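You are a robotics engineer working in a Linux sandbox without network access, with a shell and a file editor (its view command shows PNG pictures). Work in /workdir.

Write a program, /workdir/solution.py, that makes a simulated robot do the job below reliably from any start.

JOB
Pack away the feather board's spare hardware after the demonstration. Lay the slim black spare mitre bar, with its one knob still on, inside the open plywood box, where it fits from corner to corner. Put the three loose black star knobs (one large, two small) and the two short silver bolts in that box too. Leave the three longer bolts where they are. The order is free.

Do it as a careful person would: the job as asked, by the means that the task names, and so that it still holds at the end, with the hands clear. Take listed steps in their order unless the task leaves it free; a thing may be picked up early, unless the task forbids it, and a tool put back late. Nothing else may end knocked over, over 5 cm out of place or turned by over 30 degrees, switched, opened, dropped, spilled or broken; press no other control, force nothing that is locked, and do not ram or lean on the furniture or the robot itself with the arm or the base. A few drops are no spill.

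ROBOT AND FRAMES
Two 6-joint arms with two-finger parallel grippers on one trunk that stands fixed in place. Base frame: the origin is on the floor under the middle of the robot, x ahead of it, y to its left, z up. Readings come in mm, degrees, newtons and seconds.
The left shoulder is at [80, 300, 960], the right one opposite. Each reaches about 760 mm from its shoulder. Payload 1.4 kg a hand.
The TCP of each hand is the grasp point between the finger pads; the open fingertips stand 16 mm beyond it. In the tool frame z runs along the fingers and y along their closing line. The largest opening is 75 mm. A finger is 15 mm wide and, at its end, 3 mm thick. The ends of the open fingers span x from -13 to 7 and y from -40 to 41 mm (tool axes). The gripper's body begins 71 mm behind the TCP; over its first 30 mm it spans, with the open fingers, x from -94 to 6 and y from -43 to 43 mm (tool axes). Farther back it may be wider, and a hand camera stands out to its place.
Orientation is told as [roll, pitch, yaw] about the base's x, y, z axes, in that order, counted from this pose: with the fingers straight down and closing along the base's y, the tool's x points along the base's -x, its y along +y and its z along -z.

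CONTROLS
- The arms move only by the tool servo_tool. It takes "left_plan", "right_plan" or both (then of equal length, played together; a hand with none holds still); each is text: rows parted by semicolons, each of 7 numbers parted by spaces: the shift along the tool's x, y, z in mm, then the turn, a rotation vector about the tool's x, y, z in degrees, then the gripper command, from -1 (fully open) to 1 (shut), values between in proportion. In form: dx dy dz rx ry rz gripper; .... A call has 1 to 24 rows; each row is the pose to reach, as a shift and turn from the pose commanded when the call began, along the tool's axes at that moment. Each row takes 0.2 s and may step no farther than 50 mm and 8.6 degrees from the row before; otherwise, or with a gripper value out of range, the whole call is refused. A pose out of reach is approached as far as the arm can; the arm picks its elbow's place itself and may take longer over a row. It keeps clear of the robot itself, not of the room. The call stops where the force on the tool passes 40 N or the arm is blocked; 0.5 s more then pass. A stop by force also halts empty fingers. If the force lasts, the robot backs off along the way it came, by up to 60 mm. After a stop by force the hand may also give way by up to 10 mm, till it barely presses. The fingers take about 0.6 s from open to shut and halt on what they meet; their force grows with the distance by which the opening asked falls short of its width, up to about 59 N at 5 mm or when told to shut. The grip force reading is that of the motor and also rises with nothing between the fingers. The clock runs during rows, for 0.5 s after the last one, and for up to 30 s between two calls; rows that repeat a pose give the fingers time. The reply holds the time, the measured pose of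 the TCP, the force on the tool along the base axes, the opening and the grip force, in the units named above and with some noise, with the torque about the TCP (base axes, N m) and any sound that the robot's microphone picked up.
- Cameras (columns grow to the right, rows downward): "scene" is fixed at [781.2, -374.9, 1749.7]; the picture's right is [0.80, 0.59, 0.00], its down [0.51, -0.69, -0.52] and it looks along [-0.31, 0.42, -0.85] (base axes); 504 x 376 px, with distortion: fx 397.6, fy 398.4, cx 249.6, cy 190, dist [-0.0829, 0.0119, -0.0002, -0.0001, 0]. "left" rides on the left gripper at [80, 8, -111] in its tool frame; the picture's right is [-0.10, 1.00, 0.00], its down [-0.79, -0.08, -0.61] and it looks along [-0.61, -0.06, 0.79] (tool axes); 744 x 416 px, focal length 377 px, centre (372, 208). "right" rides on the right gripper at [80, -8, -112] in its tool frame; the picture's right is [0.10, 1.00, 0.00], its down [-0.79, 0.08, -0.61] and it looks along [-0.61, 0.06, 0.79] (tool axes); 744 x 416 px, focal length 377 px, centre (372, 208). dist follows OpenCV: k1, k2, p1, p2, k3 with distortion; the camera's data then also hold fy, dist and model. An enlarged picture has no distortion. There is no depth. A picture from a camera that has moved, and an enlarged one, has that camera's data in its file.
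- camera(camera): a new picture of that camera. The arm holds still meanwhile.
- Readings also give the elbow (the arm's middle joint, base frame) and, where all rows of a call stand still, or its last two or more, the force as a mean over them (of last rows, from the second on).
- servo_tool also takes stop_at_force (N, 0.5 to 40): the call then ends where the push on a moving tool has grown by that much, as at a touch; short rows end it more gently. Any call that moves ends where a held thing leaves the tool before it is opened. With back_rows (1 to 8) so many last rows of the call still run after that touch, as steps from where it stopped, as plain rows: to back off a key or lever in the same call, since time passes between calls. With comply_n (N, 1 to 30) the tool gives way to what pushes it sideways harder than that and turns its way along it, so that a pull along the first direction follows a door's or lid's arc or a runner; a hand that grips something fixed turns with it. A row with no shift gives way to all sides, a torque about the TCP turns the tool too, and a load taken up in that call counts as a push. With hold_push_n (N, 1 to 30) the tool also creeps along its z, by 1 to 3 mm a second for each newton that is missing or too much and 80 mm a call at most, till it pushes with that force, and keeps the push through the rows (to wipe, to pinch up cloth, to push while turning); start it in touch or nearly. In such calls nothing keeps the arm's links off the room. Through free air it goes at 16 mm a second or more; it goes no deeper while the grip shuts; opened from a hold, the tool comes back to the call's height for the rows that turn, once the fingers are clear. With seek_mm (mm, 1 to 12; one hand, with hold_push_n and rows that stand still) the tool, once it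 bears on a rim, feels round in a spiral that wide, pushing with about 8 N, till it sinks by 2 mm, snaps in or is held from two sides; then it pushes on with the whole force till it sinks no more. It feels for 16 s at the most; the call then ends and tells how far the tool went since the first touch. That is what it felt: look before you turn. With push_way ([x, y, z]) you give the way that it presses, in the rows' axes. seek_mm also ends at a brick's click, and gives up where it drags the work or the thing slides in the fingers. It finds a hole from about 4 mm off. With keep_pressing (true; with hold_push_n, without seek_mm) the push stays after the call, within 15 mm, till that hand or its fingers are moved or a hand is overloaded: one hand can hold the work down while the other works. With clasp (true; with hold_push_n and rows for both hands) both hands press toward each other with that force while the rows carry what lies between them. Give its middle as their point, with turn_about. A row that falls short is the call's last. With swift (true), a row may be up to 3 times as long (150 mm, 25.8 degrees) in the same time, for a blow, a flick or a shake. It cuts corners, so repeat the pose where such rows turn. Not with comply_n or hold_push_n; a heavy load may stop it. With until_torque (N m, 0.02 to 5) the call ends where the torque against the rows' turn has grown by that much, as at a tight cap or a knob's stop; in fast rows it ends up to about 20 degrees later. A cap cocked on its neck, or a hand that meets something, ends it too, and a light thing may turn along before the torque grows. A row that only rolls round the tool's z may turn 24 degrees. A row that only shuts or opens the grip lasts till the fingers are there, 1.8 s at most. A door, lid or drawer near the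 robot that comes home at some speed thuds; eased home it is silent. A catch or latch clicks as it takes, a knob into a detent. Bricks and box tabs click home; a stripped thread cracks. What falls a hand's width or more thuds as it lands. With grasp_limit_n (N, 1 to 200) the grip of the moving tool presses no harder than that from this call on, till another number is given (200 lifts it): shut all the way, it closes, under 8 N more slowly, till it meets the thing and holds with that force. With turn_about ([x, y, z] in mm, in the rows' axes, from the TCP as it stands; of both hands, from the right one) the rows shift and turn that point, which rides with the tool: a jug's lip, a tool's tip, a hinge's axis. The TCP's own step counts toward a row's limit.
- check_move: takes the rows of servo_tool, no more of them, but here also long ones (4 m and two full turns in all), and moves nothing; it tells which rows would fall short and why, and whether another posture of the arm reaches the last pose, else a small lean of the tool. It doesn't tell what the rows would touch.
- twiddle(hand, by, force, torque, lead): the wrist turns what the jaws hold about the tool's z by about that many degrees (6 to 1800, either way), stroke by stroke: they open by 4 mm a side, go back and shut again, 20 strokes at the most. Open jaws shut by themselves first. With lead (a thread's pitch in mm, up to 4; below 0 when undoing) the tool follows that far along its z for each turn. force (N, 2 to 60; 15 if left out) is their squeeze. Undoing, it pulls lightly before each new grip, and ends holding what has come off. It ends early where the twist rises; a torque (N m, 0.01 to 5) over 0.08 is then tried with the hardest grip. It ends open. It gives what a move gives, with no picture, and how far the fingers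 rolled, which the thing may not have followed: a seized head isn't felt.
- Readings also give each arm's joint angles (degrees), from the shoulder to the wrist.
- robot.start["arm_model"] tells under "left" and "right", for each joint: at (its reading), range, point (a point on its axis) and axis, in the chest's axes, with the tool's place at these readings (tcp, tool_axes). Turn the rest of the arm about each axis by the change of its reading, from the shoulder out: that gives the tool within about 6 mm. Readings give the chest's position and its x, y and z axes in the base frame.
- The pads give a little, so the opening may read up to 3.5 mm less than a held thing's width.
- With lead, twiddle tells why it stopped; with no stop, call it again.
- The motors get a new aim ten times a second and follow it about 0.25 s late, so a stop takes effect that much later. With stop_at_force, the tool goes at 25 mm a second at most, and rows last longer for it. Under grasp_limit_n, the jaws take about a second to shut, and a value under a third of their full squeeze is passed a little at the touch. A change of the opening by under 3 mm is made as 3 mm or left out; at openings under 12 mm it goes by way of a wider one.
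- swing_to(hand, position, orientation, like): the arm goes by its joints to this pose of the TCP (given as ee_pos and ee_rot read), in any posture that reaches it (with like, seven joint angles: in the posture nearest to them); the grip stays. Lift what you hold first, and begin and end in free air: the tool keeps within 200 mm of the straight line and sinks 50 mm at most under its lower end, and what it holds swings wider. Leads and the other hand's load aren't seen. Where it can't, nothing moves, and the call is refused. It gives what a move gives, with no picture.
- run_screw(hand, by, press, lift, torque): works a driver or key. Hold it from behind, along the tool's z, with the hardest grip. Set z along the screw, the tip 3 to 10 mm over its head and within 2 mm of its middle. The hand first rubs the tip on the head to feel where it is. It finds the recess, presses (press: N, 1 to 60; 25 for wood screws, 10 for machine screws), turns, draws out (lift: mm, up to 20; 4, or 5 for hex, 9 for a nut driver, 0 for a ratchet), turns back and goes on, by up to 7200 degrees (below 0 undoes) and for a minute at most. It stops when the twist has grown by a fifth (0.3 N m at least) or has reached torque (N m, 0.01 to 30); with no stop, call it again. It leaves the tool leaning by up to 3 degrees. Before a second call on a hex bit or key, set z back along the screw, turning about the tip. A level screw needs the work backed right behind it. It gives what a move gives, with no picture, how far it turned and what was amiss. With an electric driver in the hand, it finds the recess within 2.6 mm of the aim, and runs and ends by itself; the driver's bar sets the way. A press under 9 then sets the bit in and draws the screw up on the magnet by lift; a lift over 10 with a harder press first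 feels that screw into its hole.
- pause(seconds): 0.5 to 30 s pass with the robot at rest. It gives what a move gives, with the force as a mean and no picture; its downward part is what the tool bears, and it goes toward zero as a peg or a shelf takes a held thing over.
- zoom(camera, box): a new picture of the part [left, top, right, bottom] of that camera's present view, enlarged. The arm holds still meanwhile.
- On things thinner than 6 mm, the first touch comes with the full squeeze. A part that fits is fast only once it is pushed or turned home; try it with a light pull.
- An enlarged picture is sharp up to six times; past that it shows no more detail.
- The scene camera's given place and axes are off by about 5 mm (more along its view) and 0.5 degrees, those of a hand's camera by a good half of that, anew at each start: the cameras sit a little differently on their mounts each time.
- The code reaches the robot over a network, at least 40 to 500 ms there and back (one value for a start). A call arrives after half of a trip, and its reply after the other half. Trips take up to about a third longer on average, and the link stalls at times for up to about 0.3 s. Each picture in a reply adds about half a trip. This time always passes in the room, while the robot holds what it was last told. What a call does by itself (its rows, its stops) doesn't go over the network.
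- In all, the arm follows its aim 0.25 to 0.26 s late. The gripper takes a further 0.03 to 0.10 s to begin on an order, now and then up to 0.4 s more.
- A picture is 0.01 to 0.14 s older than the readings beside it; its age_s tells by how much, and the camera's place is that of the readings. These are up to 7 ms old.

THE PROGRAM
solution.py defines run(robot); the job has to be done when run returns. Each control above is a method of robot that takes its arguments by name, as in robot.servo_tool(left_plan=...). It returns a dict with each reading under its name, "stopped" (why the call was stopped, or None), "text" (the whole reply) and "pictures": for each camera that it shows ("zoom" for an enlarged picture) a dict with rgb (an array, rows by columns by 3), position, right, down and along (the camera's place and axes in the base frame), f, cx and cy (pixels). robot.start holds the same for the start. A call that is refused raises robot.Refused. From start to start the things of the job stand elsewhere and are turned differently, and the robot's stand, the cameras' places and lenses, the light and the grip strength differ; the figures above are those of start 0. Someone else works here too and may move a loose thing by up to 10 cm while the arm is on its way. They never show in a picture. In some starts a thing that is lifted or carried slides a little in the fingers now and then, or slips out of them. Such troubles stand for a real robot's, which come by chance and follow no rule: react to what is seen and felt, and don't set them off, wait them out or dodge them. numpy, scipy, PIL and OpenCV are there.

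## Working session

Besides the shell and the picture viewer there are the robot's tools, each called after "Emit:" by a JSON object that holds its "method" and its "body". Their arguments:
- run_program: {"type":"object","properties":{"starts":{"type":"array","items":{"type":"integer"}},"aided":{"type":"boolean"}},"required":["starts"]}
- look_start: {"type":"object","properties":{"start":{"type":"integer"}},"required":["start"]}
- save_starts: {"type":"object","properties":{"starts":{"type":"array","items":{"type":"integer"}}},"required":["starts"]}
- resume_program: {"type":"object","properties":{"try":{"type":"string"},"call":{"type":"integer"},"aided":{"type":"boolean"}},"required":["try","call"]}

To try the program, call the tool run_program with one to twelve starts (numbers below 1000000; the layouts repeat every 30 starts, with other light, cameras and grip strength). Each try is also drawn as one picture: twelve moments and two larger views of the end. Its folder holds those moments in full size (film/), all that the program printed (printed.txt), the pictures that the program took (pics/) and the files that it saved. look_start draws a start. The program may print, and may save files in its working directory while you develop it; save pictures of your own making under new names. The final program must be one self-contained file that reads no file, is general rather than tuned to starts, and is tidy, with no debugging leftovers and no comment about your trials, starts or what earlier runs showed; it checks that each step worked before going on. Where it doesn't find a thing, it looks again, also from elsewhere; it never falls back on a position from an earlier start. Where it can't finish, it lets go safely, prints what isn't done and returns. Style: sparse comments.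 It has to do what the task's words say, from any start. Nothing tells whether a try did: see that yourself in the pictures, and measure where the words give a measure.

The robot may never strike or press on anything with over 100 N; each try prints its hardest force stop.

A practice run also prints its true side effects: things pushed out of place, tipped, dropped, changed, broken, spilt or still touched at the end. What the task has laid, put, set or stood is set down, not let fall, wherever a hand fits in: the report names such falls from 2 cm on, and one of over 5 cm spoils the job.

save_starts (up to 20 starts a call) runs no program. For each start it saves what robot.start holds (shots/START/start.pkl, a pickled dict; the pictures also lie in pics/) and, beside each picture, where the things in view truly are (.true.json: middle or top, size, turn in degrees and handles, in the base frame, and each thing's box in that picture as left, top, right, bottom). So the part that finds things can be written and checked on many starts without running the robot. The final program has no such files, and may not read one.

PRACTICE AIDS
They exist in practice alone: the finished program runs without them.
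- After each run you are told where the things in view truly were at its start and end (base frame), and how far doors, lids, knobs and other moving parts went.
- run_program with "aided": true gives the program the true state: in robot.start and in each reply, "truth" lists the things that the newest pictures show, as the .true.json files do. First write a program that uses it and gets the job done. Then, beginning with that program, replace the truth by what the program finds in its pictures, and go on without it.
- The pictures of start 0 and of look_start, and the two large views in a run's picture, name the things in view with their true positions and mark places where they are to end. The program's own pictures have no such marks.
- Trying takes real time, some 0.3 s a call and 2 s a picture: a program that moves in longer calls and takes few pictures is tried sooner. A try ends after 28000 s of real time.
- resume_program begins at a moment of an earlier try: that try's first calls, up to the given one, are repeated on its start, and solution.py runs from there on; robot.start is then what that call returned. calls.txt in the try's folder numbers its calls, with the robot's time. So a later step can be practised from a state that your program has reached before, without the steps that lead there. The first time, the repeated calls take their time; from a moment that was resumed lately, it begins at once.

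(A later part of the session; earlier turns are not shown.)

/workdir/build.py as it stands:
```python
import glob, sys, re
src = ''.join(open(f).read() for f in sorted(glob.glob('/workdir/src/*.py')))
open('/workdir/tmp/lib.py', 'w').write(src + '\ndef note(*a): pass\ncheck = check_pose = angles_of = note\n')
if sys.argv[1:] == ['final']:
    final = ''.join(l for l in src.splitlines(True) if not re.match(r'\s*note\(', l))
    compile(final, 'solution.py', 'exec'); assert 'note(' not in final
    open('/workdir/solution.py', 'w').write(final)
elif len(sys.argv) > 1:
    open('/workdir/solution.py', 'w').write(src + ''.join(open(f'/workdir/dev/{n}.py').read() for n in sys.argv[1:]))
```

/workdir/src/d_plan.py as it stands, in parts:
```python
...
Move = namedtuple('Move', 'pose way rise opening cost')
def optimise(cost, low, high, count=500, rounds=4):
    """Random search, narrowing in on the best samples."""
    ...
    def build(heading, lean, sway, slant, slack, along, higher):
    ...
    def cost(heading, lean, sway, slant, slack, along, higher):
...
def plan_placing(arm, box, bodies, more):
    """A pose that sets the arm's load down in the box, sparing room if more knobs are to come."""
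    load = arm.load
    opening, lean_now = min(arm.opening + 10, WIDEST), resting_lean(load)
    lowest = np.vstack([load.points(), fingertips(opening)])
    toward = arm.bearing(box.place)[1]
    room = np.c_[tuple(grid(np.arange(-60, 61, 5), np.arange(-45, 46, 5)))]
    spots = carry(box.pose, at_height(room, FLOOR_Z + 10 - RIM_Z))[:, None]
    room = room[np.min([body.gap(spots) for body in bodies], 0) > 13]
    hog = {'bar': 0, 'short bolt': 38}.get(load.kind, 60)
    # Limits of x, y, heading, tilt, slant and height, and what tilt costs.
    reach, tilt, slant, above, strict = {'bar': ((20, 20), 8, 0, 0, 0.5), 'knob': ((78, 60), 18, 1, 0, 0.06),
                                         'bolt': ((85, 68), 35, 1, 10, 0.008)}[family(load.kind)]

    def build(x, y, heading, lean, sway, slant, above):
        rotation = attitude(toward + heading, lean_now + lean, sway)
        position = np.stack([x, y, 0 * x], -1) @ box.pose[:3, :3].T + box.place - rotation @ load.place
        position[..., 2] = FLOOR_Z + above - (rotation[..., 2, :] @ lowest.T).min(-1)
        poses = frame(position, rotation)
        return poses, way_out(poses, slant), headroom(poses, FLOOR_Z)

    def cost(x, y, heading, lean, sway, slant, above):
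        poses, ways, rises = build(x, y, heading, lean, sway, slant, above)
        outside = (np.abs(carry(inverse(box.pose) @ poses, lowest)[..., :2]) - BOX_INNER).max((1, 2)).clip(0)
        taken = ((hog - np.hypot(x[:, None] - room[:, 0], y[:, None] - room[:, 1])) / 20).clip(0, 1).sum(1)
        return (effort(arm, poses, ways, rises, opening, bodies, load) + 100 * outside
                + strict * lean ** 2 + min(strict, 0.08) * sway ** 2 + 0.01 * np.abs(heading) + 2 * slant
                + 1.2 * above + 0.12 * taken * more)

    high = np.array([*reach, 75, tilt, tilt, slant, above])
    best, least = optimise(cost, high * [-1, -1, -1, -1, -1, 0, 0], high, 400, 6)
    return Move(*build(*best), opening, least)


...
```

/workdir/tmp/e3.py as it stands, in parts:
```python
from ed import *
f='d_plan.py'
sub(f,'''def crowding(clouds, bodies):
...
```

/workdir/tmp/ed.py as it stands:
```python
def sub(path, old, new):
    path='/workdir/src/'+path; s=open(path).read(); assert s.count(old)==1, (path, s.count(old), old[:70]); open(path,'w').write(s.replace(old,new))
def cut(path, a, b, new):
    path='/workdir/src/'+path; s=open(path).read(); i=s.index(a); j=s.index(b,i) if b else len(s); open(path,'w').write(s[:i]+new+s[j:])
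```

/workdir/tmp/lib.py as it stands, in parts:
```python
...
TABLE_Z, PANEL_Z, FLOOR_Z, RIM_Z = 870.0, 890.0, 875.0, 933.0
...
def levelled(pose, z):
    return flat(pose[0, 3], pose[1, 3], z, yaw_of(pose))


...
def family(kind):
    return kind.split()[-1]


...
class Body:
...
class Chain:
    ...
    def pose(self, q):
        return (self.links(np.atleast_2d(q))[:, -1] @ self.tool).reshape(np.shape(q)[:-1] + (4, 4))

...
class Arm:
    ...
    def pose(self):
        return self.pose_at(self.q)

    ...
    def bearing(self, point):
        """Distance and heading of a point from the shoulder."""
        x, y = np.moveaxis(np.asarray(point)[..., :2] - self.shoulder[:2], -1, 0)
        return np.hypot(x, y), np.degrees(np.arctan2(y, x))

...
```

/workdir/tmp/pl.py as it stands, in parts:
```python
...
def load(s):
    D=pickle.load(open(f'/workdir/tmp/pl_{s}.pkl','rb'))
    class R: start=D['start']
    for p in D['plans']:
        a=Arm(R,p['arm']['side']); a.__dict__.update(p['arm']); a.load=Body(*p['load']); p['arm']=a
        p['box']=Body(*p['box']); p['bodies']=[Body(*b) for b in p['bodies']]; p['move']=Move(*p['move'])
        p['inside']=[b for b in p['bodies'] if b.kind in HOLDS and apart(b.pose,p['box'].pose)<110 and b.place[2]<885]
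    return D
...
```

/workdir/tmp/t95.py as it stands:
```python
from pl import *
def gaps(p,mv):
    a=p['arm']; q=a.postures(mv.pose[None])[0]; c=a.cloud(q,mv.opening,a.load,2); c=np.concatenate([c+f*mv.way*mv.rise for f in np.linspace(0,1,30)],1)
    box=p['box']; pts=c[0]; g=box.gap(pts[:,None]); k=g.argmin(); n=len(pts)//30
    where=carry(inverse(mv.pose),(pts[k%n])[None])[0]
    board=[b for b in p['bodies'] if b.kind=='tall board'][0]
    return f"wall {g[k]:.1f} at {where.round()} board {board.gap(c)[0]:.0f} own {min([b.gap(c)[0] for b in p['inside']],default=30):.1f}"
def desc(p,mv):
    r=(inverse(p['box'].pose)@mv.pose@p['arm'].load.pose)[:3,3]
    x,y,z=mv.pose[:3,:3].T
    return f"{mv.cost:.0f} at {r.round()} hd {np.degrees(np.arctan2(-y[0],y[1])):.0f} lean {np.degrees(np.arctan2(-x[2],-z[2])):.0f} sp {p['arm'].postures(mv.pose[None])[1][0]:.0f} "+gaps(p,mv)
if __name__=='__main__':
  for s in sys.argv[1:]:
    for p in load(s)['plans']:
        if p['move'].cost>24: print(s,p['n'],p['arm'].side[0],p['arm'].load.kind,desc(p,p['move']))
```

```bash
cd /workdir/tmp; python3 - <<'E'
from ed import *
cut('d_plan.py',"    # Limits of x, y, heading","    def build(x, y, heading",'''    # Limits of x and y, tilt, slant and height above the floor, and what tilt and height cost.
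    reach, tilt, slant, above, strict, lofty = {'bar': ((20, 20), 8, 0, 0, 0.5, 0),
                                                'knob': ((78, 60), 18, 1, 11, 0.06, 2.2),
                                                'bolt': ((85, 68), 35, 1, 10, 0.008, 1.2)}[family(load.kind)]

''')
sub('d_plan.py',"+ 1.2 * above","+ lofty * above")
sub('d_plan.py',"""    best, least = optimise(cost, high * [-1, -1, -1, -1, -1, 0, 0], high, 400, 6)
    return Move(*build(*best), opening, least)
""","""    results = []
    while len(results) < 3 and all(least > 35 for _, least in results):
        results.append(optimise(cost, high * [-1, -1, -1, -1, -1, 0, 0], high, 400, 6))
    best, least = min(results, key=lambda result: result[1])
    return Move(*build(*best), opening, least)
""")
E
cd ..; python3 build.py; cd tmp; cat > t97.py <<'E'
from t95 import *
for s in sys.argv[1:]:
    P=[p for p in load(s)['plans'] if 'knob' in p['arm'].load.kind][:3]
    print(s,[(p['arm'].side[0],p['arm'].load.kind[0],round(p['arm'].bearing(p['box'].place)[0])) for p in P])
    base=P[0]['bodies']; base=[b for b in base if 'knob' not in b.kind]
    far=sorted(range(3),key=lambda i:-round(P[i]['arm'].bearing(P[i]['box'].place)[0]/5))
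    for order in ([0,1,2],far):
        inside=[b for b in P[0]['inside']]; out=[]
        for j,i in enumerate(order):
            p=dict(P[i]); p['inside']=list(inside); mv=lib.plan_placing(p['arm'],p['box'],base+inside[1:],j<2)
            inside.append(Body(p['arm'].load.kind,levelled(mv.pose@p['arm'].load.pose,FLOOR_Z)))
            d=desc(p,mv); out.append(d.split(' hd')[0]+' w'+d.split('wall')[1].split(' at')[0]+' o'+d.split('own')[1])
        print('  ',order,' | '.join(out),flush=True)
E
(python3 t97.py 239 269 > o1 & python3 t97.py 299 218 > o2 & python3 t97.py 228 232 > o3; wait; cat o1 o2 o3) | sed -E 's/  +/ /g'
```

```text
239 [('l', 'l', 637), ('l', 's', 637), ('r', 's', 669)]
 [0, 1, 2] 27 at [ 26. -34. -52.] w 12.2 o 8.1 | 21 at [-53. 7. -57.] w 9.0 o 12.6 | 27 at [ 5. 25. -55.] w 7.2 o 5.2
 [2, 0, 1] 24 at [-45. 3. -57.] w 9.4 o 7.1 | 24 at [ 31. -33. -55.] w 11.0 o 6.6 | 30 at [ -7. 33. -51.] w 10.9 o 5.6
269 [('l', 'l', 647), ('l', 's', 647), ('r', 's', 670)]
 [0, 1, 2] 24 at [ 29. -35. -55.] w 10.4 o 5.9 | 19 at [-58. 7. -55.] w 13.8 o 11.2 | 29 at [ -0. 26. -49.] w 9.4 o 8.9
 [2, 0, 1] 31 at [-21. 10. -56.] w 9.9 o 6.0 | 29 at [ 20. -35. -53.] w 10.9 o 7.3 | 43 at [-20. 9. -46.] w 9.8 o 3.7
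299 [('l', 'l', 626), ('l', 's', 626), ('r', 's', 661)]
 [0, 1, 2] 28 at [-47. 8. -55.] w 9.4 o 7.1 | 25 at [ 40. -35. -56.] w 7.5 o 7.5 | 42 at [ 11. 29. -49.] w 6.8 o 2.9
 [2, 0, 1] 31 at [ -8. 17. -56.] w 12.4 o 5.3 | 31 at [ 24. -38. -53.] w 9.7 o 7.1 | 27 at [-57. -10. -51.] w 11.1 o 6.7
218 [('l', 'l', 659), ('r', 's', 586), ('l', 's', 659)]
 [0, 1, 2] 35 at [ 20. -27. -51.] w 11.5 o 4.3 | 22 at [-46. 10. -57.] w 11.9 o 10.4 | 42 at [ -7. 36. -48.] w 7.6 o 4.1
 [0, 2, 1] 33 at [ 17. -27. -55.] w 11.7 o 1.1 | 33 at [-66. -5. -54.] w 10.2 o 8.4 | 9 at [-15. 29. -56.] w 9.7 o 9.0
228 [('l', 'l', 663), ('r', 's', 535), ('l', 's', 663)]
 [0, 1, 2] 33 at [ 0. 27. -54.] w 9.7 o 4.7 | 18 at [-63. -10. -57.] w 11.1 o 9.0 | 25 at [ 52. 36. -55.] w 6.1 o 7.1
 [0, 2, 1] 35 at [ 30. 35. -55.] w 6.4 o 4.4 | 44 at [-15. -23. -50.] w 10.5 o 4.2 | 15 at [-73. -14. -55.] w 9.5 o 11.2
232 [('l', 'l', 610), ('l', 's', 610), ('r', 's', 582)]
 [0, 1, 2] 35 at [ 35. 38. -54.] w 7.2 o 5.1 | 32 at [-14. -31. -54.] w 7.4 o 6.7 | 26 at [-65. 18. -54.] w 9.9 o 3.8
 [0, 1, 2] 36 at [ 7. 25. -54.] w 9.4 o 3.0 | 33 at [ 53. 25. -55.] w 5.7 o -0.8 | 16 at [-53. -17. -56.] w 9.6 o 5.1
```

```bash
cd /workdir && wc -l src/*.py && cat tmp/s.sh
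```

```text
  308 src/a_geometry.py
  219 src/b_view.py
  244 src/bb_find.py
  132 src/bc_fallen.py
  208 src/c_arm.py
  238 src/d_plan.py
  655 src/e_job.py
 2004 total
#!/bin/bash
# s.sh RUN : troubles only
for f in /workdir/runs/$1*/notes.txt; do echo -n "$(basename $(dirname $f)): "; grep -E 'TROUBLE|FELL|BOX|END|Error|^   short' $f | sed -E 's/TROUBLE/!!/; s/the //g; s/\.//g' | tr -s ' ' | cut -c1-110 | awk '{k=$0; sub(/^\[[0-9]+\]/,"",k); if(k!=p) printf "%s; ", $0; else printf "+ "; p=k}'; echo; done
```

```bash
cd /workdir && cat src/d_plan.py
```

```text
# ---------------------------------------------------------------- planning

Move = namedtuple('Move', 'pose way rise opening cost')


def optimise(cost, low, high, count=500, rounds=4):
    """Random search, narrowing in on the best samples."""
    low, high = np.array(low, float), np.array(high, float)
    samples = RANDOM.uniform(low, high, (3 * count, len(low)))
    for spread in 0.14 * 0.55 ** np.arange(rounds):
        costs = cost(*samples.T)
        best = samples[np.argsort(costs)[:20]]
        samples = best[np.arange(count) % 20] + spread * (high - low) * RANDOM.normal(size=(count, len(low)))
        samples = np.clip(np.vstack([best, samples]), low, high)
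    return best[0], costs.min()


def crowding(clouds, bodies, picking):
    """Cost of coming near bodies; touching the job's own things matters less."""
    costs, own = 0, (14, 2.5) if picking else (25, 3.3)
    for body in bodies:
        gap = body.gap(clouds)
        weight, scale = own if body.kind in HOLDS else (45, 3.5)
        costs = costs + weight * np.exp(-gap.clip(0) / scale) - 25 * gap.clip(None, 0)
        if body.kind == 'box':
            # Its walls are so thin that passing right through them shows as a slight overlap.
            costs = costs + 200 * (0.5 - gap / 2).clip(0, 1)
    return costs


def way_out(poses, slant):
    """Shift for each mm of height gained, between straight up and back along the fingers."""
    back = poses[..., :3, 2] / poses[..., 2:3, 2]
    return np.asarray(slant)[..., None] * back * [1, 1, 0] + [0, 0, 1]


def effort(arm, poses, ways, rises, openings, bodies, load=None):
    """Cost of reaching the poses from above, along the ways."""
    q, spare = arm.postures(poses)
    spare = np.minimum(spare, arm.postures(shifted(poses, ways * np.reshape(rises, (-1, 1))), q)[1])
    costs = np.where(spare > 0, 25 * np.exp(-np.abs(spare) / 2.5), 5000 - spare)
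    able = spare > 0
    if able.any():
        cloud = arm.cloud(q[able], np.broadcast_to(openings, able.shape)[able], load)
        lift = (ways * np.reshape(rises, (-1, 1)))[able, None].astype(np.float32)
        swept = np.concatenate([cloud + part * lift for part in (0, 0.17, 0.35, 0.55, 0.75, 1)], 1)
        costs[able] += crowding(swept, bodies, load is None)
    return costs


def natural_lean(arm, point):
    return float(np.interp(arm.bearing(point)[0], [440, 520, 590, 640], [14, 24, 36, 45]))


def headroom(poses, lowest):
    """How far to rise from the poses so that a load which reaches this low clears the rim."""
    return np.maximum(HOVER_Z - poses[..., 2, 3], max(RIM_Z + 22 - lowest, 45))


def resting_lean(load):
    """The lean of the fingers at which their load lies as it would on a level floor."""
    if load.kind != 'bar':
        return np.degrees(np.arctan2(-load.pose[0, 2], -load.pose[2, 2]))
    leans = np.arange(-45, 75, 0.5)
    corners = (load.cloud() - grip_point('bar')) @ load.pose[:3, :3].T
    return leans[(attitude(0, leans)[:, 2] @ corners.T).min(1).argmax()]


def grasp_pose(spot, floor, rotation, opening, width):
    """The pose that has the spot between the pads, with the fingertips below it but above the floor."""
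    sway = np.abs(rotation[..., 2, 1])
    tips = np.maximum(floor + 0.7 + (opening / 2 + 2) * sway, spot[..., 2] - 13 - width / 2 * sway)
    z = tips - 16 * rotation[..., 2, 2] + 6 * np.abs(rotation[..., 2, 0])
    root, slope = rotation @ np.array([-7.0, 0, 0]), rotation @ np.array([0.44, 0, 1])
    pad = root + slope * ((spot[..., 2] - z - root[..., 2]) / slope[..., 2])[..., None]
    return frame(np.concatenate([spot[..., :2] - pad[..., :2], z[..., None]], -1), rotation)


def plan_grasp(arm, thing, room):
    kind, widest = thing.kind, thing.widths[1]
    toward, lowest = arm.bearing(thing.place)[1], thing.points()[:, 2].min()
    bodies = room.bodies() + [room.panel] * int(thing.askew or thing.place[2] < PANEL_Z)
    # The heading that is square to the thing, how far it may be off, and the lean that suits the box.
    square, period = yaw_of(thing.pose) + {'bar': 180, 'large knob': 90}.get(kind, 0), HOLDS[kind].period
    twist, strict = {'bar': (0, 0.35), 'short bolt': (15, 0.06)}.get(kind, (180, 0.04))
    wanted, pitch = natural_lean(arm, room.box.place), 0
    if kind == 'bar':
        wanted = max(wanted, natural_lean(arm, thing.place))
        pitch = resting_lean(thing.moved(frame(rotation=attitude(square, 0).T)))
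    elif kind == 'short bolt':
        wanted = max(wanted - 20, 12)
    elif abs(thing.pose[2, 2]) < 0.9:
        square, period, twist = np.degrees(np.arctan2(thing.pose[1, 2], thing.pose[0, 2])), 180, 20

    def build(heading, lean, sway, slant, slack, along, higher):
        off = wrap(toward + heading - square, period)
        heading = toward + heading - off + np.clip(off, -twist, twist)
        opening = np.minimum(widest + slack, WIDEST)
        spots = carry(thing.pose, grip_point(kind) + np.outer(along - np.clip(along, -10, 10), [1, 0, 0]))
        floor = room.level(spots) if thing.askew else thing.place[2]
        rotation = attitude(heading, lean, sway)
        poses = grasp_pose(spots + np.outer(higher, [0, 0, 1]), floor, rotation, opening, widest - 6)
        return poses, way_out(poses, slant), headroom(poses, lowest), opening, heading - square

    def cost(heading, lean, sway, slant, slack, along, higher):
        poses, ways, rises, opening, turned = build(heading, lean, sway, slant, slack, along, higher)
        facing = np.cos(np.radians(turned))
        return (effort(arm, poses, ways, rises, opening, bodies)
                + strict * (6 * np.abs(lean + pitch * facing - wanted) + sway ** 2)
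                + 25 * (kind == 'bar') * (facing < 0) + 0.006 * wrap(turned, period) ** 2 + 0.02 * np.abs(heading)
                + 4 * (1 - slant) + 6 * np.exp(-slack / 7)
                + 0.04 * (np.abs(along) - 10).clip(0) ** 2 + 0.5 * higher ** 2)

    along, higher = 40 * (kind == 'bar'), 8 * thing.askew
    low, high = [-130, -10, -32, 0, 0, -along, 0], [130, 48, 32, 1, 22, along, higher]
    best, least = optimise(cost, low, high, 250, 4 + 2 * thing.askew)
    return Move(*(part[0] for part in build(*best[:, None])[:4]), least)


def as_load(thing, grasp, opening):
    """A thing in the tool frame, once the fingers have shut on it, centring and squaring it."""
    spot, free = carry(thing.pose, grip_point(thing.kind)[None]), [family(thing.kind) == 'knob', 1, 0]
    if thing.kind == 'bar':
        # The opening tells whether the bar is held by its faces, its sides or its corners.
        free = [0, opening > 13, opening < 13 or opening > 18.4] if thing.askew else free
        spot = carry(thing.pose, np.array([[(inverse(thing.pose) @ grasp)[0, 3], 0, 5]]))
        thing = Body('bar', thing.pose, BAR_SOLIDS)
    elif thing.askew:
        heights = thing.points()[:, 2]
        thing = Body(thing.kind, frame([*spot[0, :2], heights.min()]), [(0, 0, 0, 0, 28, 0, np.ptp(heights))])
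    load, spot = thing.moved(inverse(grasp)), carry(inverse(grasp), spot)[0]
    faces = unit(load.pose[:3, :3] @ (load.pose[1, :3] * free))
    twist = unit(np.cross(faces, [0, 1, 0])) * np.degrees(np.arccos(min(faces[1], 1)))
    load.pose = nudged(load.pose, np.r_[0, -spot[1], 0, twist], spot)
    return load


def plan_placing(arm, box, bodies, more):
    """A pose that sets the arm's load down in the box, sparing room if more knobs are to come."""
    load = arm.load
    opening, lean_now = min(arm.opening + 10, WIDEST), resting_lean(load)
    lowest = np.vstack([load.points(), fingertips(opening)])
    toward = arm.bearing(box.place)[1]
    room = np.c_[tuple(grid(np.arange(-60, 61, 5), np.arange(-45, 46, 5)))]
    spots = carry(box.pose, at_height(room, FLOOR_Z + 10 - RIM_Z))[:, None]
    room = room[np.min([body.gap(spots) for body in bodies], 0) > 13]
    hog = {'bar': 0, 'short bolt': 38}.get(load.kind, 60)
    # Limits of x and y, tilt, slant and height above the floor, and what tilt and height cost.
    reach, tilt, slant, above, strict, lofty = {'bar': ((20, 20), 8, 0, 0, 0.5, 0),
                                                'knob': ((78, 60), 18, 1, 11, 0.06, 2.2),
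                                                'bolt': ((85, 68), 35, 1, 10, 0.008, 1.2)}[family(load.kind)]

    def build(x, y, heading, lean, sway, slant, above):
        rotation = attitude(toward + heading, lean_now + lean, sway)
        position = np.stack([x, y, 0 * x], -1) @ box.pose[:3, :3].T + box.place - rotation @ load.place
        position[..., 2] = FLOOR_Z + above - (rotation[..., 2, :] @ lowest.T).min(-1)
        poses = frame(position, rotation)
        return poses, way_out(poses, slant), headroom(poses, FLOOR_Z)

    def cost(x, y, heading, lean, sway, slant, above):
        poses, ways, rises = build(x, y, heading, lean, sway, slant, above)
        outside = (np.abs(carry(inverse(box.pose) @ poses, lowest)[..., :2]) - BOX_INNER).max((1, 2)).clip(0)
        taken = ((hog - np.hypot(x[:, None] - room[:, 0], y[:, None] - room[:, 1])) / 20).clip(0, 1).sum(1)
        return (effort(arm, poses, ways, rises, opening, bodies, load) + 100 * outside
                + strict * lean ** 2 + min(strict, 0.08) * sway ** 2 + 0.01 * np.abs(heading) + 2 * slant
                + lofty * above + 0.12 * taken * more)

    high = np.array([*reach, 75, tilt, tilt, slant, above])
    results = []
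    while len(results) < 3 and all(least > 35 for _, least in results):
        results.append(optimise(cost, high * [-1, -1, -1, -1, -1, 0, 0], high, 400, 6))
    best, least = min(results, key=lambda result: result[1])
    return Move(*build(*best), opening, least)


def plan_route(arm, goal, bodies, opening, near_edge):
    """Postures that lead to the goal posture clear of the bodies, low and over the table."""
    start, shares = arm.q, np.linspace(0, 1, 9)[1:, None, None]

    def legs(postures):
        q = np.concatenate([a + shares * (b - a) for a, b in zip(postures, postures[1:])]).swapaxes(0, 1)
        cloud = arm.cloud(q.reshape(-1, 6), opening, arm.load, 12)
        gaps = np.min([body.gap(cloud, 40.0) for body in bodies], 0).reshape(len(q), -1)
        places = arm.pose_at(q.reshape(-1, 6))[:, :3, 3].reshape(len(q), -1, 3)
        outside = (near_edge + 35 - places[..., 0].min(1)).clip(0) * (arm.load is not None)
        length = np.linalg.norm(np.diff(places, axis=1), axis=2).sum(1)
        return gaps, 0.01 * length + 0.03 * (places[..., 2].max(1) - HOVER_Z).clip(0) + 0.2 * outside

    def detours(*samples):
        postures, spares = [np.tile(start, (len(samples[0]), 1))], []
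        for share, back, up in (samples[:3], samples[3:]):
            poses = arm.pose_at(start + share[:, None] * (goal - start))
            inward = unit((arm.shoulder - poses[:, :3, 3]) * [1, 1, 0])
            q, spare = arm.postures(shifted(poses, inward * back[:, None] + np.outer(up, [0, 0, 1])),
                                    start + share[:, None] * (goal - start))
            postures.append(q)
            spares.append(spare)
        return postures + [np.tile(goal, (len(samples[0]), 1))], np.min(spares, 0)

    def cost(*samples):
        postures, spare = detours(*samples)
        gaps, costs = legs(postures)
        return costs + 30 * np.exp(-gaps.clip(-15) / 7).sum(1) + np.where(spare > 0, 0, 5000 - spare)

    direct = legs([start[None], goal[None]])[0][0]
    if direct[:-1].min() >= min(22, direct[-1]):
        return [goal]
    best = optimise(cost, [0, 0, 0, 0.5, 0, 0], [0.5, 230, 110, 1, 230, 110], 50)[0]
    postures, spare = detours(*best[:, None])
    if spare[0] < 0 or legs(postures)[0].min() < min(3, direct[0] - 1, direct[-1] - 1):
        raise Trouble(f'no free way for the {arm.side} arm')
    return [q[0] for q in postures[1:]]


def plan_view(arm, points, bodies, height, heading=0.0):
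    """A pose at this height from which the hand's camera sees the points, from about the heading."""
    middle = points.mean(0)
    toward = arm.bearing(middle)[1]

    def build(turned, lean, back, aside):
        position = np.einsum('...ab,...b->...a', turn('z', toward + turned), np.stack([-back, aside, 0 * back], -1))
        return frame(position + [*middle[:2], height], attitude(toward + turned, lean))

    def cost(turned, lean, back, aside):
        poses = build(turned, lean, back, aside)
        q, spare = arm.postures(poses)
        cloud = arm.cloud(q, WIDEST, arm.load, 12)
        gap = np.min([body.gap(cloud, 60.0) for body in bodies], 0)
        return (150 * np.exp(-gap.clip(-20) / 12) - 100 * arm.eye.sees(carry(inverse(poses), points)).mean(1)
                + 0.3 * np.abs(turned - heading) + 0.08 * np.abs(back) + 0.05 * np.abs(aside)
                + np.where(spare > 0, 20 * np.exp(-np.abs(spare) / 4), 5000 - spare))

    best, least = optimise(cost, [-70, -10, -40, -50], [70, 50, 300, 50], 150)
    if least > 20:
        raise Trouble(f'the {arm.side} camera finds no place to look from')
    return build(*best)
```

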